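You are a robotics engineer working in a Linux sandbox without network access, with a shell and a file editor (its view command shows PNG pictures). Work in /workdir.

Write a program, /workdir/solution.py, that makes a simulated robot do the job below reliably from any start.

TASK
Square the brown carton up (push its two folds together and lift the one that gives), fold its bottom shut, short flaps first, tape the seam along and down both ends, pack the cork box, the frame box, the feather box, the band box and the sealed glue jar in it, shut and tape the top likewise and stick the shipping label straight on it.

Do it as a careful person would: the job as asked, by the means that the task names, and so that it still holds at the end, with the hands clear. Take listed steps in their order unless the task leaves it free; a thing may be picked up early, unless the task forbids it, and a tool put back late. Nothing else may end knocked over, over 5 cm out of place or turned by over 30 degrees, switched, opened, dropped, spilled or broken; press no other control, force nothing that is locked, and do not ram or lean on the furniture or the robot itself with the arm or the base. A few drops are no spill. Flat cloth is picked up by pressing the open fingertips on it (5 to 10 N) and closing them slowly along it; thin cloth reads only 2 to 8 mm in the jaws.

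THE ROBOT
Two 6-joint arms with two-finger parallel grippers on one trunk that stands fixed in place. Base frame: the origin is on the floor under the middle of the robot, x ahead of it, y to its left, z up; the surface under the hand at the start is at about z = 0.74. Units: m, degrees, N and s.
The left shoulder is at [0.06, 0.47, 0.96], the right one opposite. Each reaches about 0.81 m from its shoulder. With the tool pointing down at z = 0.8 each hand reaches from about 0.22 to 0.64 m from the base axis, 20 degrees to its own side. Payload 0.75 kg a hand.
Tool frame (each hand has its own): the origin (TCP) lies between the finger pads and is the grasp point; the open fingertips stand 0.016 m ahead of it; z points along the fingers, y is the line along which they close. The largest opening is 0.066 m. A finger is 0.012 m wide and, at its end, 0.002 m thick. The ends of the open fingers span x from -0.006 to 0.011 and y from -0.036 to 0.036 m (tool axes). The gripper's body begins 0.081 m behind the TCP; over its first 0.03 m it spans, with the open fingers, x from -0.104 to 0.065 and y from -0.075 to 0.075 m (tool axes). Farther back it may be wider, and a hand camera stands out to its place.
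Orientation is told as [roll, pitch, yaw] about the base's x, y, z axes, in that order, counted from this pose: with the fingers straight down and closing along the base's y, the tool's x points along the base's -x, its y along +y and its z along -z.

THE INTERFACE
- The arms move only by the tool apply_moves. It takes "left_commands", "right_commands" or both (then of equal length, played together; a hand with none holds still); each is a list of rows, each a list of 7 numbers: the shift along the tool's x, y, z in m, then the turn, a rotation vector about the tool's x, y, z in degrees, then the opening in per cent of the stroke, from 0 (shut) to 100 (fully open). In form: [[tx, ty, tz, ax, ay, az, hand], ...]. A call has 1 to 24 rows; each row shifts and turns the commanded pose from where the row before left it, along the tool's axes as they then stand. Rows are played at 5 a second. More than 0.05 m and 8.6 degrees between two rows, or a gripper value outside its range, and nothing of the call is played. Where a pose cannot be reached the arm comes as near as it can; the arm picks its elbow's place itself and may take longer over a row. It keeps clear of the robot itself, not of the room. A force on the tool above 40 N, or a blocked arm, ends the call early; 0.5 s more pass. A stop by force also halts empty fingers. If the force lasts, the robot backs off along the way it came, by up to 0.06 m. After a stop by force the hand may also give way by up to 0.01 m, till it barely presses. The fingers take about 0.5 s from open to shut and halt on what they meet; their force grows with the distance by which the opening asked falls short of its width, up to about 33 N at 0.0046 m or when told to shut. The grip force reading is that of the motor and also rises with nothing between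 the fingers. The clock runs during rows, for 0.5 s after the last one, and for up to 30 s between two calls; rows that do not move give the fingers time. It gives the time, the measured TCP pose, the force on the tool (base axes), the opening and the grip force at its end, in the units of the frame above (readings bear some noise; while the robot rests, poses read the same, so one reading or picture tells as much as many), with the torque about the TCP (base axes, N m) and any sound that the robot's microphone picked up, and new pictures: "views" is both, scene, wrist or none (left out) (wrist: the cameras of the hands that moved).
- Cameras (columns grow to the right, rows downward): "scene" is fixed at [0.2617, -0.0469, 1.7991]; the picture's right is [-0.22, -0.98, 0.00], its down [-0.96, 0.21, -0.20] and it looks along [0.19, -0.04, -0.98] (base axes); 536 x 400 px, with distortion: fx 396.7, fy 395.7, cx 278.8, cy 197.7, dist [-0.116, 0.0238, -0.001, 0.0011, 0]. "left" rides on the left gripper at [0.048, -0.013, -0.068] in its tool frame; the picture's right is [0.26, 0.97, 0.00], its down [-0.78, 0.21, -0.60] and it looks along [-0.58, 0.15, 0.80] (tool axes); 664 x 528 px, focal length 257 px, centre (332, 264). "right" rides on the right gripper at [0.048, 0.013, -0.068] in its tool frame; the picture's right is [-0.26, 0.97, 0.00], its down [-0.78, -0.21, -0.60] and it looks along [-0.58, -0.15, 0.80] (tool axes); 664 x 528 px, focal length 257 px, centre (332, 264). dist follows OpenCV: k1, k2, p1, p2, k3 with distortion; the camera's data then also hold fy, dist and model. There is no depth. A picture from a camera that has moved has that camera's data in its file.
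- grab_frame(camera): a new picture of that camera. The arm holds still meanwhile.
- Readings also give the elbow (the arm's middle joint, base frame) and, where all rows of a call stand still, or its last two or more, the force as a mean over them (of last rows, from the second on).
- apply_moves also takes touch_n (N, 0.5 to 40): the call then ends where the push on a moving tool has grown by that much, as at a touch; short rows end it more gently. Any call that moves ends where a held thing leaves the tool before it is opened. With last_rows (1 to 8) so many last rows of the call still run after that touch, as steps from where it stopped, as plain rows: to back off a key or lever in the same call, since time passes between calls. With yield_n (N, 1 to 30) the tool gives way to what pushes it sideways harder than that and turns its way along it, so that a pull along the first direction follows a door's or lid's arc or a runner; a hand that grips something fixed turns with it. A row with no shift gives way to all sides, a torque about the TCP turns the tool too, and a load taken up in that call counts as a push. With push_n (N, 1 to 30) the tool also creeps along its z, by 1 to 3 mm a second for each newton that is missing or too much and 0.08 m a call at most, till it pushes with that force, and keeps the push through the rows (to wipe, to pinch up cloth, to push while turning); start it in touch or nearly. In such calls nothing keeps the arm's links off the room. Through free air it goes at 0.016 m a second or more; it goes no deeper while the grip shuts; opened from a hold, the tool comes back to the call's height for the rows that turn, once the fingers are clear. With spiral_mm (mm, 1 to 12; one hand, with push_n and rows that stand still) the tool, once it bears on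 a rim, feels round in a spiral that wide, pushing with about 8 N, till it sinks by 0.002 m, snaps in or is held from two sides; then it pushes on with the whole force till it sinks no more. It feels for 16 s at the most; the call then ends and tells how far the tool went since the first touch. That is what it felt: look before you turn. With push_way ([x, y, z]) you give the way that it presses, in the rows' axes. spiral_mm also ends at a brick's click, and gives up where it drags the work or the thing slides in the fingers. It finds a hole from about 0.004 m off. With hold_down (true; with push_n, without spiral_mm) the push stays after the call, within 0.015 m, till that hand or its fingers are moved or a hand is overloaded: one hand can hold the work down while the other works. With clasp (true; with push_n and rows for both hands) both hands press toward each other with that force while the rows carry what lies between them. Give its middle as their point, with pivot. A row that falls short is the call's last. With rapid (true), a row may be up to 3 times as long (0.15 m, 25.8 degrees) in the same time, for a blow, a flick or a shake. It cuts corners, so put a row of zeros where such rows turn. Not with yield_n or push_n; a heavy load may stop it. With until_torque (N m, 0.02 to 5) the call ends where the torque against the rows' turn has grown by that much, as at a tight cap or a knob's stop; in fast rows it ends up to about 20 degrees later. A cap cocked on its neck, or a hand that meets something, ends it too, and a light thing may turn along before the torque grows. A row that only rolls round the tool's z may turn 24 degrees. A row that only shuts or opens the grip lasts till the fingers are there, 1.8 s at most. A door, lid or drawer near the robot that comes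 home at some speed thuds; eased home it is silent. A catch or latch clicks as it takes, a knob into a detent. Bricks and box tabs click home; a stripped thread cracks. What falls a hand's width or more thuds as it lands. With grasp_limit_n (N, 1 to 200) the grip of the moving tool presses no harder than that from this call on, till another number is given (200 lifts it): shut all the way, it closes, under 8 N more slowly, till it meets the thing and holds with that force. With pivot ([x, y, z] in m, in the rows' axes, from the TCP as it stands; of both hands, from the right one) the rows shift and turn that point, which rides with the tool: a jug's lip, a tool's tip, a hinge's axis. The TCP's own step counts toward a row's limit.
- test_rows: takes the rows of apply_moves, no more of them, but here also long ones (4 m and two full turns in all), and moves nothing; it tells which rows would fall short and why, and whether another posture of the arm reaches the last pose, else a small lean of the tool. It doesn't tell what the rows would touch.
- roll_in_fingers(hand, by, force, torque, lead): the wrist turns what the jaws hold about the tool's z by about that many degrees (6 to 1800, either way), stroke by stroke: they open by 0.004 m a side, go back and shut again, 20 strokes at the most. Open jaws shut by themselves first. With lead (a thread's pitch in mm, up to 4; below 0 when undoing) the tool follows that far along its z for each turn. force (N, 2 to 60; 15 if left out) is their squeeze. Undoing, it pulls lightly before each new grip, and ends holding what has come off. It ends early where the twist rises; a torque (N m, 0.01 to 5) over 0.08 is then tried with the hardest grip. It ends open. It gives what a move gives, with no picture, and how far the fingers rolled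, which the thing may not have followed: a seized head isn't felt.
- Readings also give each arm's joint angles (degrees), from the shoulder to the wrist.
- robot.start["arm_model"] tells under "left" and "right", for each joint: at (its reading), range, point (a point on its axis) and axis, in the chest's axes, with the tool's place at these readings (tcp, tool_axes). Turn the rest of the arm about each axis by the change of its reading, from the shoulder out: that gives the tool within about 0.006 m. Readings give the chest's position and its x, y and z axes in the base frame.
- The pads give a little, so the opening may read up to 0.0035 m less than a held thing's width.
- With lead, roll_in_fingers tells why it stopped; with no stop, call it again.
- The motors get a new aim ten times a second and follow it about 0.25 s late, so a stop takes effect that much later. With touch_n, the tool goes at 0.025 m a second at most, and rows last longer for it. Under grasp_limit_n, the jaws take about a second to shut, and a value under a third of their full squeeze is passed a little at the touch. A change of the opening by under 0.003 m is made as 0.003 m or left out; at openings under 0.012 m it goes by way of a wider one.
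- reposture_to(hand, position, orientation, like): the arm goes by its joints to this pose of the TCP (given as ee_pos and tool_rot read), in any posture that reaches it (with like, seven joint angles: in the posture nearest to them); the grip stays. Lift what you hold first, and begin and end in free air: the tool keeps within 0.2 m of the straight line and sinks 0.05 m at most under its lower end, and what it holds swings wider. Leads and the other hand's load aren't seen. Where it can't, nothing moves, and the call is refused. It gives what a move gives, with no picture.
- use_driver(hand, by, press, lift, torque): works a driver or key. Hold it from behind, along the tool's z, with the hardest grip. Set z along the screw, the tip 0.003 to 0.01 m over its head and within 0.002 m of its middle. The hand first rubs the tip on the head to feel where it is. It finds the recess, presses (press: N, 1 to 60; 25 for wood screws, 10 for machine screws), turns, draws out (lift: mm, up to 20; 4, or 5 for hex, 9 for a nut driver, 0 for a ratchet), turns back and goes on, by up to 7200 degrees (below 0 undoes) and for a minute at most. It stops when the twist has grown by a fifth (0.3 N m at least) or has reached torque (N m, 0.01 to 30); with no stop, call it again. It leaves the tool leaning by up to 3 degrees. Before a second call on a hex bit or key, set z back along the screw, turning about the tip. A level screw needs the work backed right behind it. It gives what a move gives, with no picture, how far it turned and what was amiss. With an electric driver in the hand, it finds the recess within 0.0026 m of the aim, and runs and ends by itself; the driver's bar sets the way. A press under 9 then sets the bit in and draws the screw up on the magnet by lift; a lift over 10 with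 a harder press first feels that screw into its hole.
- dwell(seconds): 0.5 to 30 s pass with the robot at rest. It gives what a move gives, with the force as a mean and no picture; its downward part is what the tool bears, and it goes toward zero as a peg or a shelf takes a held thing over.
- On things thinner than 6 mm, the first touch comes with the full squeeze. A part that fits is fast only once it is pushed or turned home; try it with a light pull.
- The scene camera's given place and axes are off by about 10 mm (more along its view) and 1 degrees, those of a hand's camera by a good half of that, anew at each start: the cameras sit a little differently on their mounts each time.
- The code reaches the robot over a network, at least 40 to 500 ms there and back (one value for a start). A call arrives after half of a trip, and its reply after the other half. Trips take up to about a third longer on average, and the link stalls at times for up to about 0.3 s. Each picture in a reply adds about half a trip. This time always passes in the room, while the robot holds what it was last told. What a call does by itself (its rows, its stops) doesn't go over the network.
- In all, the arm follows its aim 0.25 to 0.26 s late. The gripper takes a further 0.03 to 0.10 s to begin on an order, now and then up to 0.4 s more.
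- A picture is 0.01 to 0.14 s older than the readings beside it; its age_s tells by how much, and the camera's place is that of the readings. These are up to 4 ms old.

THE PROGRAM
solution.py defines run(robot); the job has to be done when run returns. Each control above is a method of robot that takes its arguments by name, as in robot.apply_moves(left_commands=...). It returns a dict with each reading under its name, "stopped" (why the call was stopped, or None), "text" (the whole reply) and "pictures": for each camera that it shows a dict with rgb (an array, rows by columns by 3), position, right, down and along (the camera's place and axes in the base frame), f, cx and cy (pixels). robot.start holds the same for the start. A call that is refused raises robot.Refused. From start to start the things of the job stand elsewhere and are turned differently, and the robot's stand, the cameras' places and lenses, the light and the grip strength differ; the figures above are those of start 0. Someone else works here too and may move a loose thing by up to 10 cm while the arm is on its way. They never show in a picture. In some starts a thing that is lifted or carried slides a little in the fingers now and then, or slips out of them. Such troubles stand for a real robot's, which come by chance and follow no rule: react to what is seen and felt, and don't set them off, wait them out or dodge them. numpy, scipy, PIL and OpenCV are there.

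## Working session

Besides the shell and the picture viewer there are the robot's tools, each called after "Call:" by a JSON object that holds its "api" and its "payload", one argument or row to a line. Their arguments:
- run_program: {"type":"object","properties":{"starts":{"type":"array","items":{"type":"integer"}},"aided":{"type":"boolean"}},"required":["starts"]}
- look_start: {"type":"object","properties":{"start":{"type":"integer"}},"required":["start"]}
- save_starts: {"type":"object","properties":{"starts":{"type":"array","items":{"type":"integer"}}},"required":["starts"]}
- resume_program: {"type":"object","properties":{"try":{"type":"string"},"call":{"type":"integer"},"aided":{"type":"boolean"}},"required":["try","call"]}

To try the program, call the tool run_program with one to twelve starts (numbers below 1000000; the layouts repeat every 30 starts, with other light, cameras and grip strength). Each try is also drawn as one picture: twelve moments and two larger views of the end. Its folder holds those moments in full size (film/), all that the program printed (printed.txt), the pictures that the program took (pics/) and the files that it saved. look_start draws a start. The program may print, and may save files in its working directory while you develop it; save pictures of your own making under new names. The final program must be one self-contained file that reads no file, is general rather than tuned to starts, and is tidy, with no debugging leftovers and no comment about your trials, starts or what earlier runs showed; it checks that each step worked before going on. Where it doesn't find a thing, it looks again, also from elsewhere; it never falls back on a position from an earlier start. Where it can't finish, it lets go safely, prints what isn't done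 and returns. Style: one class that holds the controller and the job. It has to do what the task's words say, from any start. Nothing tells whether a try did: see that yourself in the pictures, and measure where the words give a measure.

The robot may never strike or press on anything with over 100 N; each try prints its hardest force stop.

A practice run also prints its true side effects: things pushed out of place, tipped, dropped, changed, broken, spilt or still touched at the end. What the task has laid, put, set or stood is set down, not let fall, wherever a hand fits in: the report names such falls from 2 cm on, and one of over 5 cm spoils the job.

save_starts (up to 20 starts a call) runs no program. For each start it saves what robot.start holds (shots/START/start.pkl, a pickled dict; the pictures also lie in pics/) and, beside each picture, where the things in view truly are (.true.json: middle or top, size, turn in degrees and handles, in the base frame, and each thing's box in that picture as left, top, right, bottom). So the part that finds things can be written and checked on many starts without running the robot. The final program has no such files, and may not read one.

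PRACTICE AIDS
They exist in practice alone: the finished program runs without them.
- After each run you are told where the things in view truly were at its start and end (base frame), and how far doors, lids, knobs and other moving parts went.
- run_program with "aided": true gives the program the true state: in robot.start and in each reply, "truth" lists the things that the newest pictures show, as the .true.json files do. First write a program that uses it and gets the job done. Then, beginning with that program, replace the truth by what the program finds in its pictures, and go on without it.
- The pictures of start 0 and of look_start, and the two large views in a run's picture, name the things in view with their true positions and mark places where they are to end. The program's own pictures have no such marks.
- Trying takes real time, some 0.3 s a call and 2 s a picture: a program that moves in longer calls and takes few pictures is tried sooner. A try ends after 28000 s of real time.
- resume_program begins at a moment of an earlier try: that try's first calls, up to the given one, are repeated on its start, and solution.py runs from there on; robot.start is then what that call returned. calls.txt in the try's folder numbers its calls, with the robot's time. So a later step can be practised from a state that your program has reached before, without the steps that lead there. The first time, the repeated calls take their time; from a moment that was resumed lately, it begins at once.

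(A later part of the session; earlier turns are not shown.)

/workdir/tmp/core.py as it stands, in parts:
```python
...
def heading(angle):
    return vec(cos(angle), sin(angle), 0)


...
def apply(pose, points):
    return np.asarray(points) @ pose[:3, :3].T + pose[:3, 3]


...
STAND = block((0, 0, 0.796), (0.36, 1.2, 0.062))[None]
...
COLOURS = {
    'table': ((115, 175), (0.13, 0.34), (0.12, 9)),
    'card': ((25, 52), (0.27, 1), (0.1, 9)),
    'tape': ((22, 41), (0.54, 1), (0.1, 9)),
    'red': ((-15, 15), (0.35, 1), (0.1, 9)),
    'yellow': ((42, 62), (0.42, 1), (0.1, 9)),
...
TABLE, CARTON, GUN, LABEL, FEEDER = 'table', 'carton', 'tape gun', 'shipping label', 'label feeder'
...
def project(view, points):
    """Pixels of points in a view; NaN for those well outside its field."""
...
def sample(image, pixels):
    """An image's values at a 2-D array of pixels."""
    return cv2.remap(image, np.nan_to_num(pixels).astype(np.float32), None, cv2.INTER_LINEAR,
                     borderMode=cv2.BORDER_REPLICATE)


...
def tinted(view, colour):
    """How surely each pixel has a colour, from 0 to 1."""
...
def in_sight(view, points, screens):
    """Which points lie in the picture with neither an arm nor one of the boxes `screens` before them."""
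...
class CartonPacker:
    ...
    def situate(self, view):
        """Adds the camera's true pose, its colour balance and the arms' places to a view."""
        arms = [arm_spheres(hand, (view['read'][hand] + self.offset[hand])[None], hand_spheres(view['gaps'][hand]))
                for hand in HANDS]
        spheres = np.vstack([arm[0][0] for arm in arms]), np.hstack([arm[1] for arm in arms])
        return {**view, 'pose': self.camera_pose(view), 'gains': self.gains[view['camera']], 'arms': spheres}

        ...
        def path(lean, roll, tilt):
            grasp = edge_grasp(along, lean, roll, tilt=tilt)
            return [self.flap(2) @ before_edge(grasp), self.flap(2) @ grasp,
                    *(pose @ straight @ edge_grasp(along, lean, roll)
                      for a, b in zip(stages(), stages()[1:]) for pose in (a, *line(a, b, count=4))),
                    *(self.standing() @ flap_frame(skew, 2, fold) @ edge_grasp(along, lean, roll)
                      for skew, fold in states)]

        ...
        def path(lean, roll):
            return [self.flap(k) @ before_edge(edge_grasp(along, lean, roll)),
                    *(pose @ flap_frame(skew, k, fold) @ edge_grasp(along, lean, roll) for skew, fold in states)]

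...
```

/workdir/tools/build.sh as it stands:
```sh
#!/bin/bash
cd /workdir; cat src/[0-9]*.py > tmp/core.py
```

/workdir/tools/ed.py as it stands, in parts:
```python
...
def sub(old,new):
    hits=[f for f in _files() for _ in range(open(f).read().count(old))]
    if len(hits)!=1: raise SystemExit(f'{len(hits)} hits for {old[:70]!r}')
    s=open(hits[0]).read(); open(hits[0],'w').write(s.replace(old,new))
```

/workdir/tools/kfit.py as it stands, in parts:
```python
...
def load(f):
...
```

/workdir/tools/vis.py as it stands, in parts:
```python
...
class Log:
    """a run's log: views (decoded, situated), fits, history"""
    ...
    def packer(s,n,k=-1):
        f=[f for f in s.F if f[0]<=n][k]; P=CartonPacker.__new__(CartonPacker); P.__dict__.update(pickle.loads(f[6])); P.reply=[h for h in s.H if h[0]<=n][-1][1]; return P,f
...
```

View /workdir/tmp/a.png

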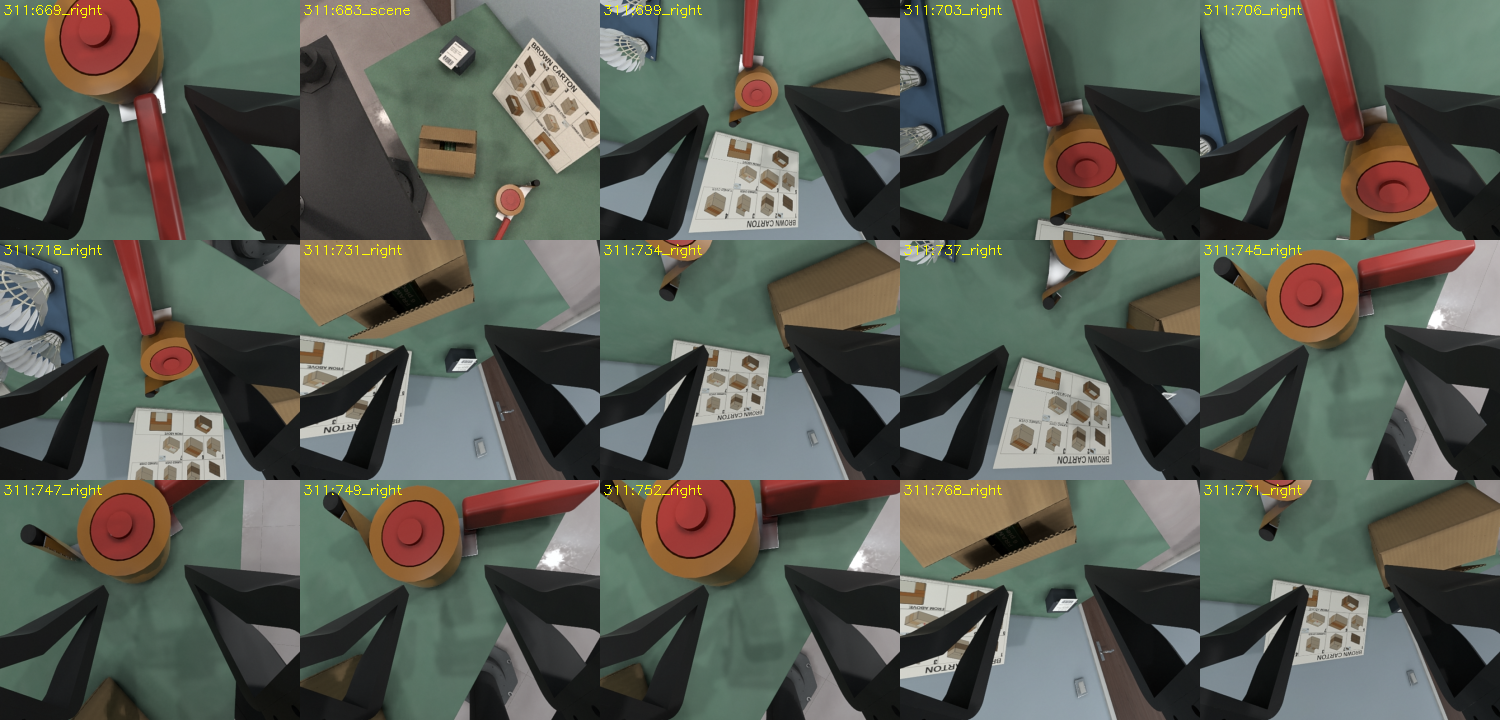

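```bash
cd /workdir && sed -n 86,150p src/20_shapes.py; sed -n 186,200p src/20_shapes.py; python3 - <<'E'
import json,numpy as np
np.set_printoptions(precision=3,suppress=True)
for n in (666,669,699,703,706,718,737,745,752):
    j=json.load(open(f'runs/123_start311/pics/{n}_right.json'))
    R=np.array([j['right'],j['down'],j['along']]).T
    M=np.array([[-0.26,0.97,0],[-.78,-.21,-.6],[-.58,-.15,.8]]).T
    T=R@np.linalg.inv(M); p=np.array(j['position'])-T@[.048,.013,-.068]
    print(n,'tcp',p,'z',T[:,2],'x',T[:,0])
E
```

```text
    'blue': ((200, 230), (0.36, 1), (0.1, 9)),
    'white': ((-180, 360), (-1, 0.12), (0.36, 9)),
    'pale': ((-180, 360), (-1, 0.18), (0.22, 9)),
}

# The things of the job, each in its own frame.
TABLE, CARTON, GUN, LABEL, FEEDER = 'table', 'carton', 'tape gun', 'shipping label', 'label feeder'
CORKS, FRAMES, FEATHERS, BANDS, JAR = 'cork box', 'frame box', 'feather box', 'band box', 'glue jar'
GOODS = {CORKS: ('blue', vec(0.084, 0.055, 0.027)), FRAMES: ('green', vec(0.095, 0.042, 0.04)),
         FEATHERS: ('yellow', vec(0.09, 0.05, 0.03)), BANDS: ('red', vec(0.06, 0.045, 0.029)),
         JAR: ('pale', vec(0.044, 0.044, 0.038))}
SIZES = {name: size for name, (_, size) in GOODS.items()}
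SHAPES = {name: {colour: block((0, 0, 0), size)[None]} for name, (colour, size) in GOODS.items()}
SHAPES[JAR] = {'pale': drum((0, 0, 0), 0.022, 0.038), 'white': drum(0.019 * Z, 0.022, 0.0004)}
SHAPES[LABEL] = {'white': block((0, 0, 0), (0.114, 0.076, 0.0004))[None]}
SHAPES[FEEDER] = {None: block((0.027, 0, -0.0385), (0.118, 0.12, 0.074))[None]}
# The gun's origin is the middle of its roller; x runs from the handle to the roller, y toward the roll.
SHAPES[GUN] = {
    'tape': drum((-0.107, 0.0595, 0), 0.0537, 0.049, 14),
    'red': np.array([block((-0.2305, 0.0315, 0), (0.129, 0.022, 0.028)),
                     block((-0.2305, 0.0315, 0), (0.129, 0.019, 0.031)),
                     *drum((-0.107, 0.0595, 0.024), 0.0367, 0.002, 10)]),
    None: np.array([block((-0.13, 0.044, -0.0275), (0.105, 0.057, 0.003)),
                    shift((-0.058, 0.033, -0.0275)) @ turn(Z, -43) @ block((0, 0, 0), (0.085, 0.032, 0.003)),
                    block((-0.03, 0.01, 0), (0.085, 0.045, 0.05))]),
}
RESTING = {GUN: 0.029, LABEL: 0.075, CARTON: 0.006, **{name: size[2] / 2 for name, size in SIZES.items()}}
# How else a thing may come to lie when it falls.
FALLEN = {GUN: (turn(X, 180), turn(Y, -22) @ turn(X, -90), turn(Y, 48) @ turn(X, -90), turn(Y, -6) @ turn(X, 90)),
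          JAR: turn(Z, np.array([0, 180])) @ turn(X, 90), FRAMES: (turn(Y, 90),),
          **dict.fromkeys((CORKS, FEATHERS, BANDS), (turn(X, 90), turn(Y, 90)))}
ROLLER, NOSE = 0.0125, vec(0.015, 0, -0.029)
GUN_GRASP = shift((-0.186, 0.0315, -0.009)) @ pointing(0, 50, 180)
HANDLE_END = vec(-0.262, 0.0315, 0)
GUN_SLIPS = (0, -0.015 * Z, 0.015 * X, -0.03 * Z, 0.03 * X, 0.02 * (X - Z), 0.05 * X)

# The carton's x runs along its length and its z toward the end that is being worked on.
LENGTH, WIDTH, BOARD, FLAP = 0.21, 0.15, 0.0035, 0.0755
LONG_HINGE, SHORT_HINGE = 0.0505, 0.047
END, FACE = LENGTH / 2 + BOARD, LONG_HINGE + BOARD / 2
ON_WALL = END + ROLLER
# The flaps that each hand works on.
LONG_FLAP, SHORT_FLAP = {LEFT: 0, RIGHT: 2}, {LEFT: 1, RIGHT: 3}

# Where both arms reach all sides of the carton.
WORK_SPOT, WORK_YAW = vec(0.39, -0.13), 143
# Where the right hand reaches into it both ways round, and each thing's place in it: x, y, layer and yaw.
PACKING_SPOT, PACKING_YAW = vec(0.38, -0.19), 100
SLOTS = {CORKS: (-0.032, -0.031, 0, 90), FEATHERS: (0.03, -0.029, 0, 90), BANDS: (-0.033, 0.049, 0, 0),
         JAR: (0.024, 0.05, 0, 0), FRAMES: (0, -0.024, 0.029, 90)}
# Where goods are put to be out of the way, and where the left hand leaves them for the right one.
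SIDING, HANDOVER = vec(0.38, 0.16), vec(0.36, 0.02)
# Where a fallen gun is laid to be taken anew.
GUN_SPOT, GUN_YAW = vec(0.56, -0.4), 35
# Azimuth, slope and roll with which the left hand fits between the table and the opening carton.
PIN_HOLDS = ((-15, 42, 70), (-25, 39, 60), (-20, 40, 50), (-30, 36, 50))
# The space over the flat carton, in its own frame, with what its opening takes beside it.
SHEET = block((-0.008, 0, 0), (0.385, 0.4, 0.262))


def wall_frame(skew, k):
    """The middle of a wall, with x along it and y inward; `skew` is the angle between the walls."""
    middle = (1 if k in (1, 2) else -1) * (LENGTH * X if k % 2 else WIDTH * heading(skew)) / 2
    return shift(middle) @ turn(Z, 180 * (k // 2) + skew * (k % 2)) @ shift(-BOARD / 2 * Y)

    for bend in (0, 12, 6, 2):
        end = end @ turn(Y, bend) @ shift(0.0285 * X)
        strips.append(end @ block(-0.014 * X, (0.029, 0.076, 0.0004)))
    return np.array(strips)


# In the fingers the label droops, and the gun shows the tape that runs from its roll round its roller.
HELD_SHAPES = {**SHAPES, LABEL: {'white': drooping_label()}, GUN: {
    'tape': np.array([*SHAPES[GUN]['tape'], *drum((0, 0, 0), ROLLER, 0.049, 4),
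                      shift((-0.028, 0.051, 0)) @ turn(Z, -48.7) @ block((0, 0, 0), (0.114, 0.0004, 0.049))]),
    'red': SHAPES[GUN]['red'],
    None: SHAPES[GUN][None][:2],
}}
# The ways of the label's held end, off the feeder and on to the carton.
PEELING = ((0, 0, 0.006), (-0.02, 0, 0.012), (-0.04, 0, 0.03), (-0.06, 0, 0.11))
666 tcp [ 0.435 -0.418  0.826] z [ 0.575  0.233 -0.785] x [0.711 0.314 0.619]
669 tcp [ 0.435 -0.416  0.797] z [ 0.574  0.247 -0.781] x [0.707 0.313 0.624]
699 tcp [ 0.435 -0.482  0.985] z [ 0.047  0.067 -0.997] x [-0.689 -0.712 -0.076]
703 tcp [ 0.429 -0.466  0.833] z [-0.21  -0.164 -0.964] x [-0.851 -0.44   0.264]
706 tcp [ 0.428 -0.466  0.803] z [-0.217 -0.155 -0.964] x [-0.852 -0.436  0.267]
718 tcp [ 0.327 -0.531  0.87 ] z [ 0.135  0.063 -0.989] x [-0.79  -0.586 -0.141]
737 tcp [ 0.511 -0.475  0.983] z [ 0.053  0.065 -0.997] x [-0.69  -0.711 -0.079]
745 tcp [ 0.337 -0.395  0.835] z [ 0.365 -0.56  -0.744] x [ 0.468 -0.571  0.665]
752 tcp [ 0.33  -0.404  0.801] z [ 0.45  -0.465 -0.763] x [ 0.509 -0.559  0.645]
```

```bash
cd /workdir && cat src/30_image.py | sed -n 1,125p
```

```text
def project(view, points):
    """Pixels of points in a view; NaN for those well outside its field."""
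    local = (points - view['pose'][:3, 3]) @ view['pose'][:3, :3]
    flat = local[..., :2] / np.where(local[..., 2:] > 0.01, local[..., 2:], np.nan)
    x, y = flat[..., 0], flat[..., 1]
    k1, k2, p1, p2, k3 = view['lens']
    r = np.where(x * x + y * y < 4, x * x + y * y, np.nan)
    gain = 1 + r * (k1 + r * (k2 + r * k3))
    bent = np.stack([x * gain + 2 * p1 * x * y + p2 * (r + 2 * x * x),
                     y * gain + 2 * p2 * x * y + p1 * (r + 2 * y * y)], -1)
    return bent * view['matrix'].diagonal()[:2] + view['matrix'][:2, 2]


def unproject(view, pixels):
    """Points at unit depth, in the camera's axes, for pixels."""
    flat = cv2.undistortPoints(np.asarray(pixels, float).reshape(-1, 1, 2), view['matrix'], view['lens'])[:, 0]
    return np.c_[flat, np.ones(len(flat))]


def sample(image, pixels):
    """An image's values at a 2-D array of pixels."""
    return cv2.remap(image, np.nan_to_num(pixels).astype(np.float32), None, cv2.INTER_LINEAR,
                     borderMode=cv2.BORDER_REPLICATE)


def hsv(view):
    """A view's hues (with red at 0, not at 360), saturations and values."""
    balanced = cv2.GaussianBlur((view['rgb'] * view['gains']).astype(np.float32), (0, 0), 0.6)
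    image = cv2.cvtColor(balanced, cv2.COLOR_RGB2HSV)
    image[..., 0] = (image[..., 0] + 60) % 360 - 60
    return image


def tinted(view, colour):
    """How surely each pixel has a colour, from 0 to 1."""
    if colour not in view:
        image, (low, high) = hsv(view), np.array(COLOURS[colour], np.float32).T
        inside = np.minimum(image - low, high - image) / np.float32([4, 0.04, 0.04])
        view[colour] = np.uint8(255 * np.clip(inside.min(-1) + 0.5, 0, 1))
    return view[colour] / np.float32(255)


def colour_balance(pictures):
    """The gains that undo a camera's colour cast: the mainly warm or cool one that both table and carton show."""
    rgb = np.vstack([cv2.blur(picture, (3, 3))[::2, ::2].reshape(-1, 3) for picture in pictures]) + 0.5
    table, card = (np.log(rgb / colour) @ [[1, 0], [-1, -1], [0, 1]] for colour in (TABLE_GREEN, CARD_BROWN))
    edges, votes = np.arange(-0.305, 0.31, 0.01), 1
    for casts in (table, card):
        votes = votes * cv2.GaussianBlur(np.histogram2d(*casts[np.abs(casts.sum(1)) < 0.25].T, edges)[0], (0, 0), 2)
    shared = edges[list(np.unravel_index(votes.argmax(), votes.shape))] + 0.005
    return TABLE_GREEN / rgb[norm(table - shared) < 0.08].mean(0)


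def shaded(eye, points, centres, radii):
    """Which points are hidden from an eye by the arm that spheres fill."""
    radii, away = 1.3 * radii + 0.006, norm(centres - eye)
    along = unit(points - eye) @ (centres - eye).T
    before = (away > radii + 0.01) & (along > 0) & (along < norm(points - eye)[:, None])
    return (before & (away ** 2 - along ** 2 < radii ** 2)).any(1)


def parking_pose(hand, eye):
    """Where an idle tool waits: swung so far outward that its arm does not hide the table from an eye."""
    points, options = GRID[25:100:8, 40:230:8].reshape(-1, 3) + 0.82 * Z, []
    for swing in (0, 30, 60):
        pose = shift(shoulder(hand)) @ turn(Z, SIDE[hand] * swing) @ shift((0.24, 0.13 * SIDE[hand], 0.09))
        (centres,), radii = arm_spheres(hand, inverse(hand, pose @ pointing(0, 90), 1)[None], hand_spheres(STROKE))
        options.append((shaded(eye, points, centres, radii).mean() + swing / 400, pose @ pointing(0, 90)))
    return min(options, key=first)[1]


def in_sight(view, points, screens):
    """Which points lie in the picture with neither an arm nor one of the boxes `screens` before them."""
    pixels, eye = project(view, points), view['pose'][:3, 3]
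    seen = ((pixels > 3) & (pixels < np.subtract(view['rgb'].shape[1::-1], 4))).all(-1)
    rays = points[seen] - eye
    seen[seen] = ~shaded(eye, points[seen], *view['arms']) & (cast(eye, rays, screens) > 1 - 0.003 / norm(rays))
    return seen


def outline(view, boxes, samples, screens):
    """Those edge points that lie on the boxes' visible outline: indices, pixels and outward normals."""
    index, places, along = samples
    points, eye = on_boxes(boxes, index, places), view['pose'][:3, 3]
    chosen = np.flatnonzero(in_sight(view, points, screens))
    points, ways = points[chosen], unit(boxes[index[chosen], :3, along[chosen]])
    across = unit(np.cross(points - eye, ways)) * 0.0002
    free, free_behind = (np.isinf(cast(eye, points + sign * across - eye, boxes)) for sign in (1, -1))
    pixels = project(view, points)
    normals = unit((project(view, points + 0.0002 * ways) - pixels)[:, ::-1] * (1, -1))
    outward = np.sign(((project(view, points + across) - pixels) * normals).sum(1)) * np.where(free, 1, -1)
    keep = free != free_behind
    return chosen[keep], pixels[keep], (normals * outward[:, None])[keep]


def nearest_edges(view, colour, pixels, normals, reach):
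    """How far along each normal the patch of a colour ends, in pixels, and how clear that end is."""
    steps = np.arange(-reach - 3, reach + 3.1, 0.5)
    track = pixels[:, None] + steps[:, None] * normals[:, None]
    rgb = sample(view['rgb'], track).astype(np.float32)
    member = cv2.blur(sample(tinted(view, colour), track), (3, 1))
    slope = norm(rgb[:, 2:] - rgb[:, :-2])
    contrast = np.minimum(norm(rgb[:, 9:-3] - rgb[:, 3:-9]) / 15, 1)
    clarity = member[:, 3:-9] * (1 - 0.7 * member[:, 9:-3]) * contrast
    best = np.argmax(clarity * np.exp(-0.7 * (steps[6:-6] / reach) ** 2), 1)
    rows, window = np.arange(len(best)), best[:, None] + 6 + np.arange(-4, 5)
    weights = slope[rows[:, None], window - 1] ** 4 + 1e-6
    return (weights * steps[window]).sum(1) / weights.sum(1), clarity[rows, best]


def top_view(views, colour, height, screens):
    """How surely each cell of GRID has a colour at a height, over the views that see it."""
    points = GRID + height * Z
    seen = [np.reshape([in_sight(view, strip, screens) for strip in points.reshape(10, -1, 3)], GRID.shape[:2])
            for view in views]
    votes = [sample(tinted(view, colour), project(view, points)) for view in views]
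    return (np.sum(np.multiply(seen, votes), 0) + 0.0045) / (np.sum(seen, 0) + 0.01)


def footprint(parts, colour, pose, radius=64):
    """The cells in which a thing shows a colour from above, round the origin in the middle."""
    image = np.zeros((2 * radius + 1,) * 2, np.float32)
    boxes = [(apply(box, CORNERS), key == colour) for key in parts for box in pose @ parts[key]]
    for corners, shown in sorted(boxes, key=lambda box: box[0][:, 2].max() + 0.0004 * box[1]):
```

View /workdir/runs/123_start321/film.png

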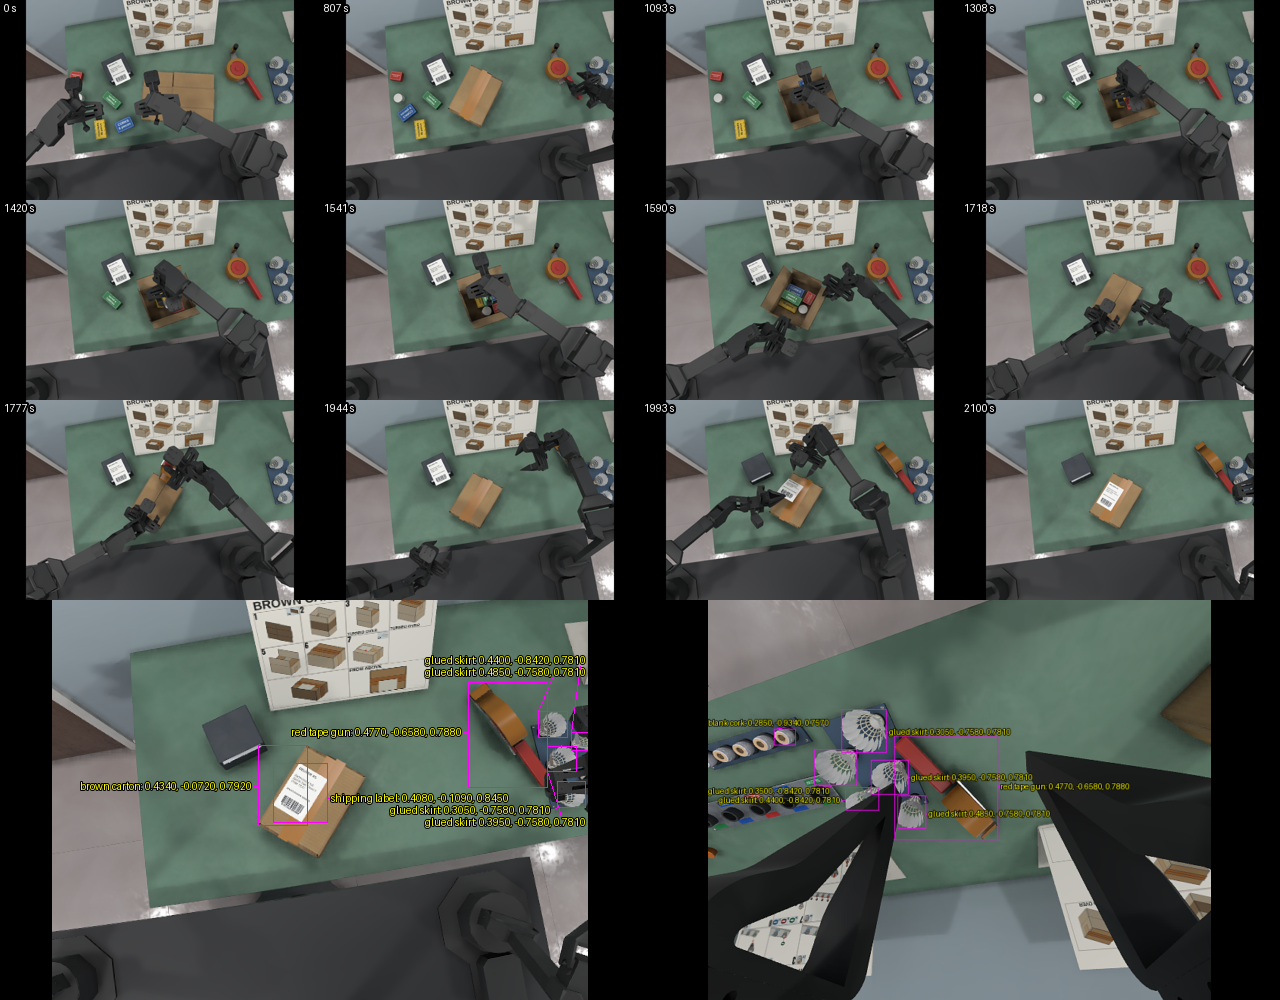

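```bash
cd /workdir && for f in runs/{09,1}*/printed.txt; do grep -A3 -E "^Mishap.*(held thing|slipped|slid)" $f | grep MISHAP | sed "s|^|$(echo $f | cut -d/ -f2) |; s/ play:.*//; s/:[0-9]*//g; s/ at [0-9].*//" | cut -c1-120; done | tail -50; grep -l "^ALL DONE\|^ERR" runs/{09,1}*/printed.txt | wc -l
```

```text
097_start11   972 MISHAP seal lay_tape press_tape press
098_start11   855 MISHAP seal lay_tape go
100_start12   253 MISHAP seal take_gun
100_start23   568 MISHAP pack <genexpr> ferry put move travel
100_start23   706 MISHAP seal lay_tape tape_far_end move travel
100_start24   709 MISHAP seal put_gun_back lower go
112_start44   608 MISHAP pack stow move travel
112_start71   517 MISHAP pack pick go_by go
119_start202   764 MISHAP seal lay_tape tape_far_end sight_gun
120_start222   508 MISHAP pack stow check_grip
120_start233   729 MISHAP seal put_gun_back move travel
122_start210   744 MISHAP seal lay_tape tape_far_end sight_gun
120
```

```bash
cd /workdir && cat tools/vis.py | head -40; for r in 122_start210 119_start202 120_start233 122_start211; do echo == $r; grep -E " grip .*|^STEP (4|12) " runs/$r/printed.txt | awk '/STEP/{print $1,$2; on=1; n=0; next} on&&n<5{print; n++}' | cut -c1-100; done
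```

```text
import sys,pickle,time,os,glob; sys.path.insert(0,'/workdir/tmp')
from core import *
np.set_printoptions(precision=3,suppress=True,linewidth=200)
def overlay(P,v,names,crop=None,size=400,full=False):
    S=3; im=cv2.resize(v['rgb'],None,fx=S,fy=S,interpolation=cv2.INTER_CUBIC); A=[]
    for n in names:
        parts={c:P.pose_of(n)@b for c,b in P.parts(n).items()}
        for c,b in parts.items():
            if not c: continue
            sm=edge_points(b,.005); scr=np.concatenate([P.obstacles([n]),*(x for k,x in parts.items() if k!=c)])
            if full: q=on_boxes(b,*sm[:2]); px=project(v,q[in_sight(v,q,np.concatenate([scr,b]))])
            else: i,px,nr=outline(v,b,sm,scr)
            A+=list(px)
            for p in px: cv2.circle(im,tuple(np.int32((p+.5)*S)),1,(0,255,255),-1)
    if crop and len(A):
        A=np.array(A); m=(A.min(0)+A.max(0))/2*S; r=np.ptp(A,axis=0).max()/2*S+30; k=size/2/r
        return cv2.warpAffine(cv2.GaussianBlur(im,(0,0),max(.01,.4/k-.3)),np.array([[k,0,size/2-k*m[0]],[0,k,size/2-k*m[1]]]),(size,size))
    return cv2.resize(im,(size,size) if crop else (size,size*4//5),interpolation=cv2.INTER_AREA)
def sheet(ims,cols):
    ims=ims+[0*ims[0]]*(-len(ims)%cols); cv2.imwrite('/workdir/tmp/a.png',np.vstack([np.hstack(ims[i:i+cols]) for i in range(0,len(ims),cols)])[...,::-1])
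class Log:
    """a run's log: views (decoded, situated), fits, history"""
    def __init__(s,run):
        s.d=glob.glob(f'/workdir/runs/{run}')[0]; s.V,s.F,s.H=pickle.load(open(s.d+'/log.pkl','rb'))
    def view(s,i): v=dict(s.V[i]); v['rgb']=cv2.imdecode(v['rgb'],1); return v
    def packer(s,n,k=-1):
        f=[f for f in s.F if f[0]<=n][k]; P=CartonPacker.__new__(CartonPacker); P.__dict__.update(pickle.loads(f[6])); P.reply=[h for h in s.H if h[0]<=n][-1][1]; return P,f
    def show(s,n,crop=True,size=400,full=False,k=-1):
        P,f=s.packer(n,k); P.place[f[1]]=f[5][1]; P.bends=f[5][2]; P.held={h:x for h,x in P.held.items() if x[0]!=f[1]}
        return [overlay(P,s.view(i),[f[1]],crop,size,full) for i in f[2]]
if __name__=='__main__':
    L=Log(sys.argv[1]); S=int(os.environ.get('S',360)); ims=[i for n in sys.argv[2:] for i in L.show(int(n),not os.environ.get('WIDE'),S,bool(os.environ.get('FULL')),int(os.environ.get('K',-1)))]; sheet(ims,min(len(ims),1500//S))
== 122_start210
STEP 4
  309 grip 0.55 [ -3.   1. -28.  -1.   8.   0.] err -1,2,-0/2 tilt98 l e-1,-1,2 F2,-10,26 r e0,-0,-2
  320 grip 0.70 [ 2. -1.  5. -0. -1. -0.] err -2,0,-1/-8 tilt90 l e-1,-0,2 F4,-9,25 r e-1,-1,-0 F8,5
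  350 grip 0.74 [ 4. -4. -4.  0.  2. -1.] err 1,2,0/1 tilt8 r e0,-0,-0 F-4,0,-1
  441 grip 0.81 [ 0.  0. -2. -0. -1. -0.] err 0,1,-3/-0 tilt1 l e2,-1,-0 F-2,5,1
  466 grip 0.85 [ 0.  1. -2.  0. -0.  0.] err -1,1,-2/-0 tilt2 r e0,-2,0 F0,1,3
STEP 12
  734 grip 0.17 [-0. -0.  0. -0. -0.  0.] err -20,-32,58/-13 tilt110 l e-1,-2,2 F3,-6,22 r e-1,-0,-3
  744 grip 0.44 [ 51.  -1. -76.   0.  18.  -0.] err -1,-0,-2/0 tilt107 l e-1,-2,2 F1,-4,23 r e-1,-0,
  751 grip 0.84 [  5.   2. -24.  -1.   6.   0.] err 1,1,-1/-1 tilt26 r e0,1,-0 F1,1,1
  779 grip 0.59 [ -5.   1. -19.  -0.   6.   0.] err -1,1,0/-1 tilt96 l e-2,-3,4 F3,-7,23 r e1,1,-2 F
  790 grip 0.68 [ 5. -0. -4. -0.  2. -0.] err -2,-1,-2/0 tilt92 l e-2,-3,4 F3,-6,24 r e1,-0,1 F8,4,-
== 119_start202
STEP 4
  232 grip 0.49 [ -2.   1. -29.  -0.   9.   0.] err 2,1,-2/-6 tilt98 l e-1,-2,3 F2,-8,26 r e-0,0,-4 
  243 grip 0.65 [ 3. -0.  7. -0. -2. -0.] err -0,0,-3/-1 tilt88 l e-1,-2,3 F3,-8,26 r e-1,0,-2 F4,2,
  273 grip 0.63 [ 0. -9. -2.  0.  1. -2.] err 5,0,1/1 tilt8
  363 grip 0.80 [-0.  0. -2.  0.  1.  0.] err 0,-1,-3/-0 tilt1 l e1,2,0 F-5,9,1
  388 grip 0.84 [-3.  1. -1.  0.  2.  0.] err 2,-1,-2/1 tilt3 r e2,-2,-2 F1,0,3
STEP 12
  764 grip 0.54 [ -3.   1. -30.  -0.   2.   0.] err 0,0,-2/-11 tilt91 l e-2,-3,4 F3,-10,24 r e-0,-0,
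  770 grip 0.74 [ 0. -3.  2.  0. -1. -1.] err 5,1,0/0 tilt2
  797 grip 0.44 [ -5.   1. -33.  -0.  10.   0.] err 1,1,-0/-4 tilt99 l e-3,-2,3 F3,-7,21 r e-2,1,0 F
  808 grip 0.69 [ 5. -0.  1. -0. -0. -0.] err 2,0,-4/-0 tilt90 l e-3,-2,3 F2,-6,22 r e-1,0,-2 F9,5,-
  838 grip 0.75 [  0.  -3. -21.   0.   5.  -1.] err 5,2,-0/0 tilt15
== 120_start233
STEP 4
  259 grip 0.60 [ 2. -3. -9. -1. -1. -1.] err 2,-0,-4/3 tilt88 l e-1,-1,2 F2,-8,26 r e-1,-0,-4 F-2,0
  270 grip 0.54 [ 2. -1. -0.  0.  0. -0.] err 3,-0,-3/-2 tilt90 l e-1,-1,2 F3,-8,26 r e0,-0,-0 F8,3,
  300 grip 0.71 [ -0.   0. -30.   0.  10.  -0.] err 7,1,-0/-1 tilt8
  391 grip 0.81 [-0. -0. -2. -0. -1. -0.] err 0,-1,-3/0 l e-1,-1,-0 F-4,9,-0
  416 grip 0.84 [-1. -0.  2.  0. -0. -0.] err 3,-1,-2/1 tilt1 r e0,-0,-0 F0,0,3
STEP 12
  688 grip 0.56 [-4. -1. -1. -1. -0. -0.] err 3,-0,-3/3 tilt90 l e-2,-2,3 F1,-6,22 r e-1,1,-2 F-6,-2
  699 grip 0.51 [  4.   0. -13.  -1.   4.  -0.] err 5,1,-3/-1 tilt94 l e-2,-2,3 F1,-4,22 r e1,0,-1 F
  777 grip 0.90 [-0.  1.  2.  0. -1.  1.] yaw -43(-41.9) off -9,-2,-28 tilt38 [0.886, 0.951] l e-1,-
== 122_start211
STEP 4
  347 grip 0.71 [-4. -0. -1. -0. -1. -0.] err -2,-0,-1/-1 tilt89 l e-0,-2,2 F1,-3,24 r e-1,0,-4 F-7,
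  358 grip 0.65 [ 4. -1. -5. -0.  2. -0.] err -1,0,-3/-0 tilt91 l e-0,-1,2 F-0,-3,24 r e-0,0,-1 F9,4
  388 grip 0.81 [  2.  -0. -24.  -0.   8.  -0.] err 1,0,-1/-1 tilt10 r e-1,3,-2 F-7,1,-1
  479 grip 0.85 [-0.  0.  0. -0. -0.  0.] err 0,0,-3/0 tilt1 l e-0,1,1 F-1,2,-2
  504 grip 0.85 [-3.  0. -1.  0.  0. -0.] err -1,-0,-3/-0 tilt2 r e1,2,0 F2,1,4
STEP 12
  772 grip 0.76 [-3. -0. -0.  0. -0. -0.] err -1,-0,-1/-3 tilt89 l e-3,-2,2 F0,-6,20 r e-1,-0,-4 F-8
  783 grip 0.61 [ 4. -0. -6. -0.  2. -0.] err -1,0,-3/2 tilt92 l e-3,-2,2 F1,-6,20 r e-1,-0,1 F10,4,
  813 grip 0.73 [ 1. -2. -2.  0.  1. -0.] err 1,0,-1/-1 tilt3
  849 grip 0.95 [-1. -1.  3. -0. -2. -0.] yaw -42(-41.9) off -10,1,-28 tilt40 [0.874, 0.942] l e-1,2
```

```bash
cd /workdir && cat tools/ed.py; sed -n 1,75p src/10_geom.py | grep -A6 -E "^def (heading|apply|unit|turn)"; ls runs/*/log.pkl* | tail -30 | tr '\n' ' '; cat tools/shrink.py
```

```text
"""rep(file, name, text): replace a def (method or function) by name;  sub(file, old, new)"""
import re,glob
def _files(): return sorted(glob.glob('/workdir/src/[0-9]*.py'))+['/workdir/src/dev.py']*bool(glob.glob('/workdir/src/dev.py'))
def rep(name,text):
    for f in _files():
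        s=open(f).read(); m=re.search(r'^( *)def %s\(.*\n(?:(?:\1 .*)?\n)*'%name,s,re.M)
        if m:
            tail=len(m[0])-len(m[0].rstrip('\n'))
            open(f,'w').write(s[:m.start()]+(text.strip('\n')+'\n'*tail if text else '')+s[m.end():]); return
    raise SystemExit('no def '+name)
def sub(old,new):
    hits=[f for f in _files() for _ in range(open(f).read().count(old))]
    if len(hits)!=1: raise SystemExit(f'{len(hits)} hits for {old[:70]!r}')
    s=open(hits[0]).read(); open(hits[0],'w').write(s.replace(old,new))
def unit(v):
    return v / np.maximum(norm(v, keepdims=True), 1e-12)


def sin(angle):
    return np.sin(np.radians(angle))

--
def heading(angle):
    return vec(cos(angle), sin(angle), 0)


def turn(axis, angle):
    """Pose (or stack of poses) turned about a unit axis."""
    cross = np.zeros((4, 4))
    cross[:3, :3] = [[0, -axis[2], axis[1]], [axis[2], 0, -axis[0]], [-axis[1], axis[0], 0]]
    angle = np.asarray(angle, float)[..., None, None]
    return np.eye(4) + sin(angle) * cross + (1 - cos(angle)) * (cross @ cross)

--
def apply(pose, points):
    return np.asarray(points) @ pose[:3, :3].T + pose[:3, 3]


def axes(z, y, origin=(0, 0, 0)):
    """Pose with the given z axis and its y axis as near to the given one as it can be."""
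    z = unit(z)
runs/119_start218/log.pkl runs/119_start266/log.pkl runs/120_start107/log.pkl runs/120_start206/log.pkl runs/120_start209/log.pkl runs/120_start222/log.pkl runs/120_start229/log.pkl runs/120_start233/log.pkl runs/120_start237/log.pkl runs/120_start276/log.pkl runs/120_start279/log.pkl runs/121_start107/log.pkl runs/121_start206/log.pkl runs/121_start213/log.pkl runs/121_start237/log.pkl runs/121_start255/log.pkl runs/121_start37/log.pkl runs/121_start41/log.pkl runs/121_start44/log.pkl runs/122_start204/log.pkl runs/122_start205/log.pkl runs/122_start207/log.pkl runs/122_start208/log.pkl runs/122_start210/log.pkl runs/122_start211/log.pkl runs/122_start212/log.pkl runs/122_start214/log.pkl runs/122_start215/log.pkl runs/122_start255/log.pkl runs/124_start317/log.pkl """re-encode big logs' pictures as JPEG so that they survive restarts"""
import glob,os,pickle,cv2
for f in glob.glob('/workdir/runs/*/log.pkl'):
    if os.path.getsize(f)>38e6:
        V,F,H=pickle.load(open(f,'rb'))
        for v in V: v['rgb']=cv2.imencode('.jpg',cv2.imdecode(v['rgb'],1),[1,90,cv2.IMWRITE_JPEG_SAMPLING_FACTOR,cv2.IMWRITE_JPEG_SAMPLING_FACTOR_444])[1]
        pickle.dump((V,F,H),open(f,'wb')); print(os.path.getsize(f)>>20,end=' ')
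```

```bash
cd /workdir && cat > tmp/e1.py <<'E'
import sys; sys.path.insert(0,'tools')
from ed import *
sub('''GUN_SLIPS = (''','''# Points in its handle and in its roll: either of them alone fits in many ways.
GUN_MARKS = {'red': np.linspace((-0.29, 0.0315, 0), (-0.17, 0.0315, 0), 13),
             'tape': np.array([(-0.107, 0.0595, 0) + 0.047 * heading(angle) for angle in range(0, 360, 20)])}
GUN_SLIPS = (''')
sub('''def footprint(''','''def shown(views, colour, points):
    """The share of points that some view shows in a colour."""
    return np.max([sample(tinted(view, colour), project(view, points[None])) * in_sight(view, points, STAND)
                   for view in views], 0).mean()


def footprint(''')
E
python3 tmp/e1.py; tools/build.sh; cat > exp/marks.py <<'E'
import sys; sys.path.insert(0,'tools')
from vis import *
for r in sorted(glob.glob('runs/1[12]*/log.pkl'))[-36:]:
    try: L=Log(r.split('/')[1])
    except Exception as e: continue
    out=[]
    for n,name,ids,a,k,res,st in L.F:
        if name!=GUN or res[0]<.5: continue
        st=pickle.loads(st)
        if any(h[0]==GUN for h in st['held'].values()): continue
        V=[L.view(i) for i in ids]
        if len(V)>20:
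            P,_=L.packer(n); V=[P.situate(v) for v in V]
        for v in V:
            for c in COLOURS: v.pop(c,None)
        s=[shown(V,c,apply(res[1],p)) for c,p in GUN_MARKS.items()]
        out.append((min(s),'%d%s:%.2f/%.2f/%.2f'%(n,''.join(v['camera'][0] for v in V)[:3],res[0],*s)))
    print(r.split('/')[1],len(out),*[o[1] for o in sorted(out)[:3]], '|',*[o[1] for o in sorted(out) if 's:' not in o[1]][:1])
E
python3 exp/marks.py 2>&1 | tail -40
```

```text
119_start107 20 213rs:0.64/0.00/0.33 61sll:0.73/0.22/0.88 213rs:0.82/0.54/0.41 | 61sll:0.73/0.22/0.88
119_start200 20 204r:0.74/0.92/0.39 627r:0.73/0.92/0.39 330s:0.82/1.00/0.83 | 204r:0.74/0.92/0.39
119_start201 22 542s:0.91/0.46/0.39 235r:0.74/1.00/0.48 663r:0.72/1.00/0.48 | 235r:0.74/1.00/0.48
119_start202 30 790r:0.53/0.00/0.39 790r:0.70/0.95/0.35 790r:0.70/0.95/0.36 | 790r:0.53/0.00/0.39
119_start203 24 680r:0.56/0.00/0.34 252r:0.74/0.91/0.34 680r:0.69/0.91/0.42 | 680r:0.56/0.00/0.34
119_start213 31 106s:0.86/0.00/0.72 121s:0.85/0.00/0.72 136s:0.83/0.00/0.72 | 266r:0.52/0.00/0.50
119_start218 69 262rs:0.50/0.00/0.42 262rs:0.51/0.00/0.57 262rs:0.51/0.00/0.62 | 60sll:0.52/0.26/0.98
119_start266 23 270r:0.74/0.89/0.43 700r:0.77/0.82/0.46 267rs:0.84/1.00/0.63 | 270r:0.74/0.89/0.43
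120_start107 37 235rs:0.50/0.00/0.62 235rs:0.50/0.00/0.63 235rs:0.51/0.00/0.52 | 238r:0.82/0.88/0.56
120_start206 4 85s:0.90/1.00/0.68 64s:0.90/1.00/0.68 98s:0.89/1.00/0.68 | 60sll:0.82/1.00/0.88
120_start209 27 296r:0.53/0.00/0.55 296r:0.54/0.00/0.54 699r:0.50/0.00/0.47 | 296r:0.53/0.00/0.55
120_start222 24 277r:0.79/0.95/0.37 578s:0.86/0.46/0.54 746r:0.80/0.94/0.46 | 277r:0.79/0.95/0.37
120_start229 14 253r:0.79/1.00/0.50 658r:0.77/1.00/0.52 315s:0.87/1.00/0.72 | 253r:0.79/1.00/0.50
120_start233 28 754sll:0.58/0.00/0.78 754sll:0.58/0.00/0.79 754sll:0.77/0.00/0.77 | 754sll:0.58/0.00/0.78
120_start237 38 901r:0.71/1.00/0.49 901r:0.69/1.00/0.50 455r:0.75/1.00/0.53 | 901r:0.71/1.00/0.49
120_start276 23 304r:0.78/1.00/0.52 695r:0.77/1.00/0.54 367s:0.84/1.00/0.72 | 304r:0.78/1.00/0.52
120_start279 23 713r:0.78/1.00/0.50 259r:0.81/1.00/0.58 431s:0.87/1.00/0.80 | 713r:0.78/1.00/0.50
121_start107 2 61sll:0.60/1.00/0.92 61sll:0.87/1.00/0.94 | 61sll:0.60/1.00/0.92
121_start206 4 85s:0.91/1.00/0.68 64s:0.91/1.00/0.68 98s:0.90/1.00/0.68 | 60sll:0.83/1.00/0.87
121_start213 6 106s:0.86/0.00/0.72 121s:0.84/0.00/0.72 136s:0.83/0.00/0.72 | 61sll:0.62/1.00/0.85
121_start237 8 152s:0.90/1.00/0.72 106s:0.87/1.00/0.72 140s:0.88/1.00/0.72 | 60sll:0.75/1.00/0.89
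121_start255 6 106s:0.85/0.62/0.76 119s:0.84/0.62/0.76 132s:0.84/0.62/0.75 | 60sll:0.79/1.00/0.93
121_start37 3 76s:0.55/1.00/0.01 64s:0.58/1.00/0.02 60sll:0.83/1.00/1.00 | 60sll:0.83/1.00/1.00
121_start41 3 76s:0.75/1.00/0.70 64s:0.90/1.00/0.71 60sll:0.82/1.00/0.94 | 60sll:0.82/1.00/0.94
121_start44 6 119s:0.87/1.00/0.78 77s:0.87/1.00/0.78 64s:0.87/1.00/0.78 | 60sll:0.82/1.00/0.98
122_start204 26 642r:0.53/0.00/0.42 642r:0.55/0.00/0.38 112s:0.71/0.15/0.34 | 642r:0.53/0.00/0.42
122_start205 20 221r:0.75/0.86/0.33 622r:0.77/0.86/0.40 479s:0.88/1.00/0.73 | 221r:0.75/0.86/0.33
122_start207 31 676r:0.52/0.00/0.50 676r:0.53/0.00/0.51 676r:0.55/0.00/0.50 | 676r:0.52/0.00/0.50
122_start208 24 258r:0.53/0.00/0.30 705r:0.52/0.00/0.28 258r:0.66/0.85/0.28 | 258r:0.53/0.00/0.30
122_start210 49 299rs:0.53/0.00/0.21 299rs:0.53/0.00/0.21 299rs:0.53/0.00/0.22 | 727r:0.51/0.00/0.36
122_start211 28 339r:0.51/0.00/0.41 339r:0.71/0.88/0.41 339r:0.71/0.88/0.41 | 339r:0.51/0.00/0.41
122_start212 27 266r:0.78/0.92/0.45 728r:0.73/0.89/0.49 520s:0.88/1.00/0.68 | 266r:0.78/0.92/0.45
122_start214 21 233r:0.79/1.00/0.44 661r:0.79/0.95/0.55 658rs:0.85/1.00/0.73 | 233r:0.79/1.00/0.44
122_start215 23 672r:0.72/0.84/0.40 672r:0.72/0.84/0.40 226r:0.70/0.81/0.43 | 672r:0.72/0.84/0.40
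122_start255 26 260r:0.51/0.00/0.40 260r:0.55/0.00/0.41 260r:0.57/0.00/0.46 | 260r:0.51/0.00/0.40
124_start317 6 115s:0.87/1.00/0.88 107s:0.88/1.00/0.88 127s:0.86/1.00/0.88 | 60sll:0.91/1.00/1.00
```

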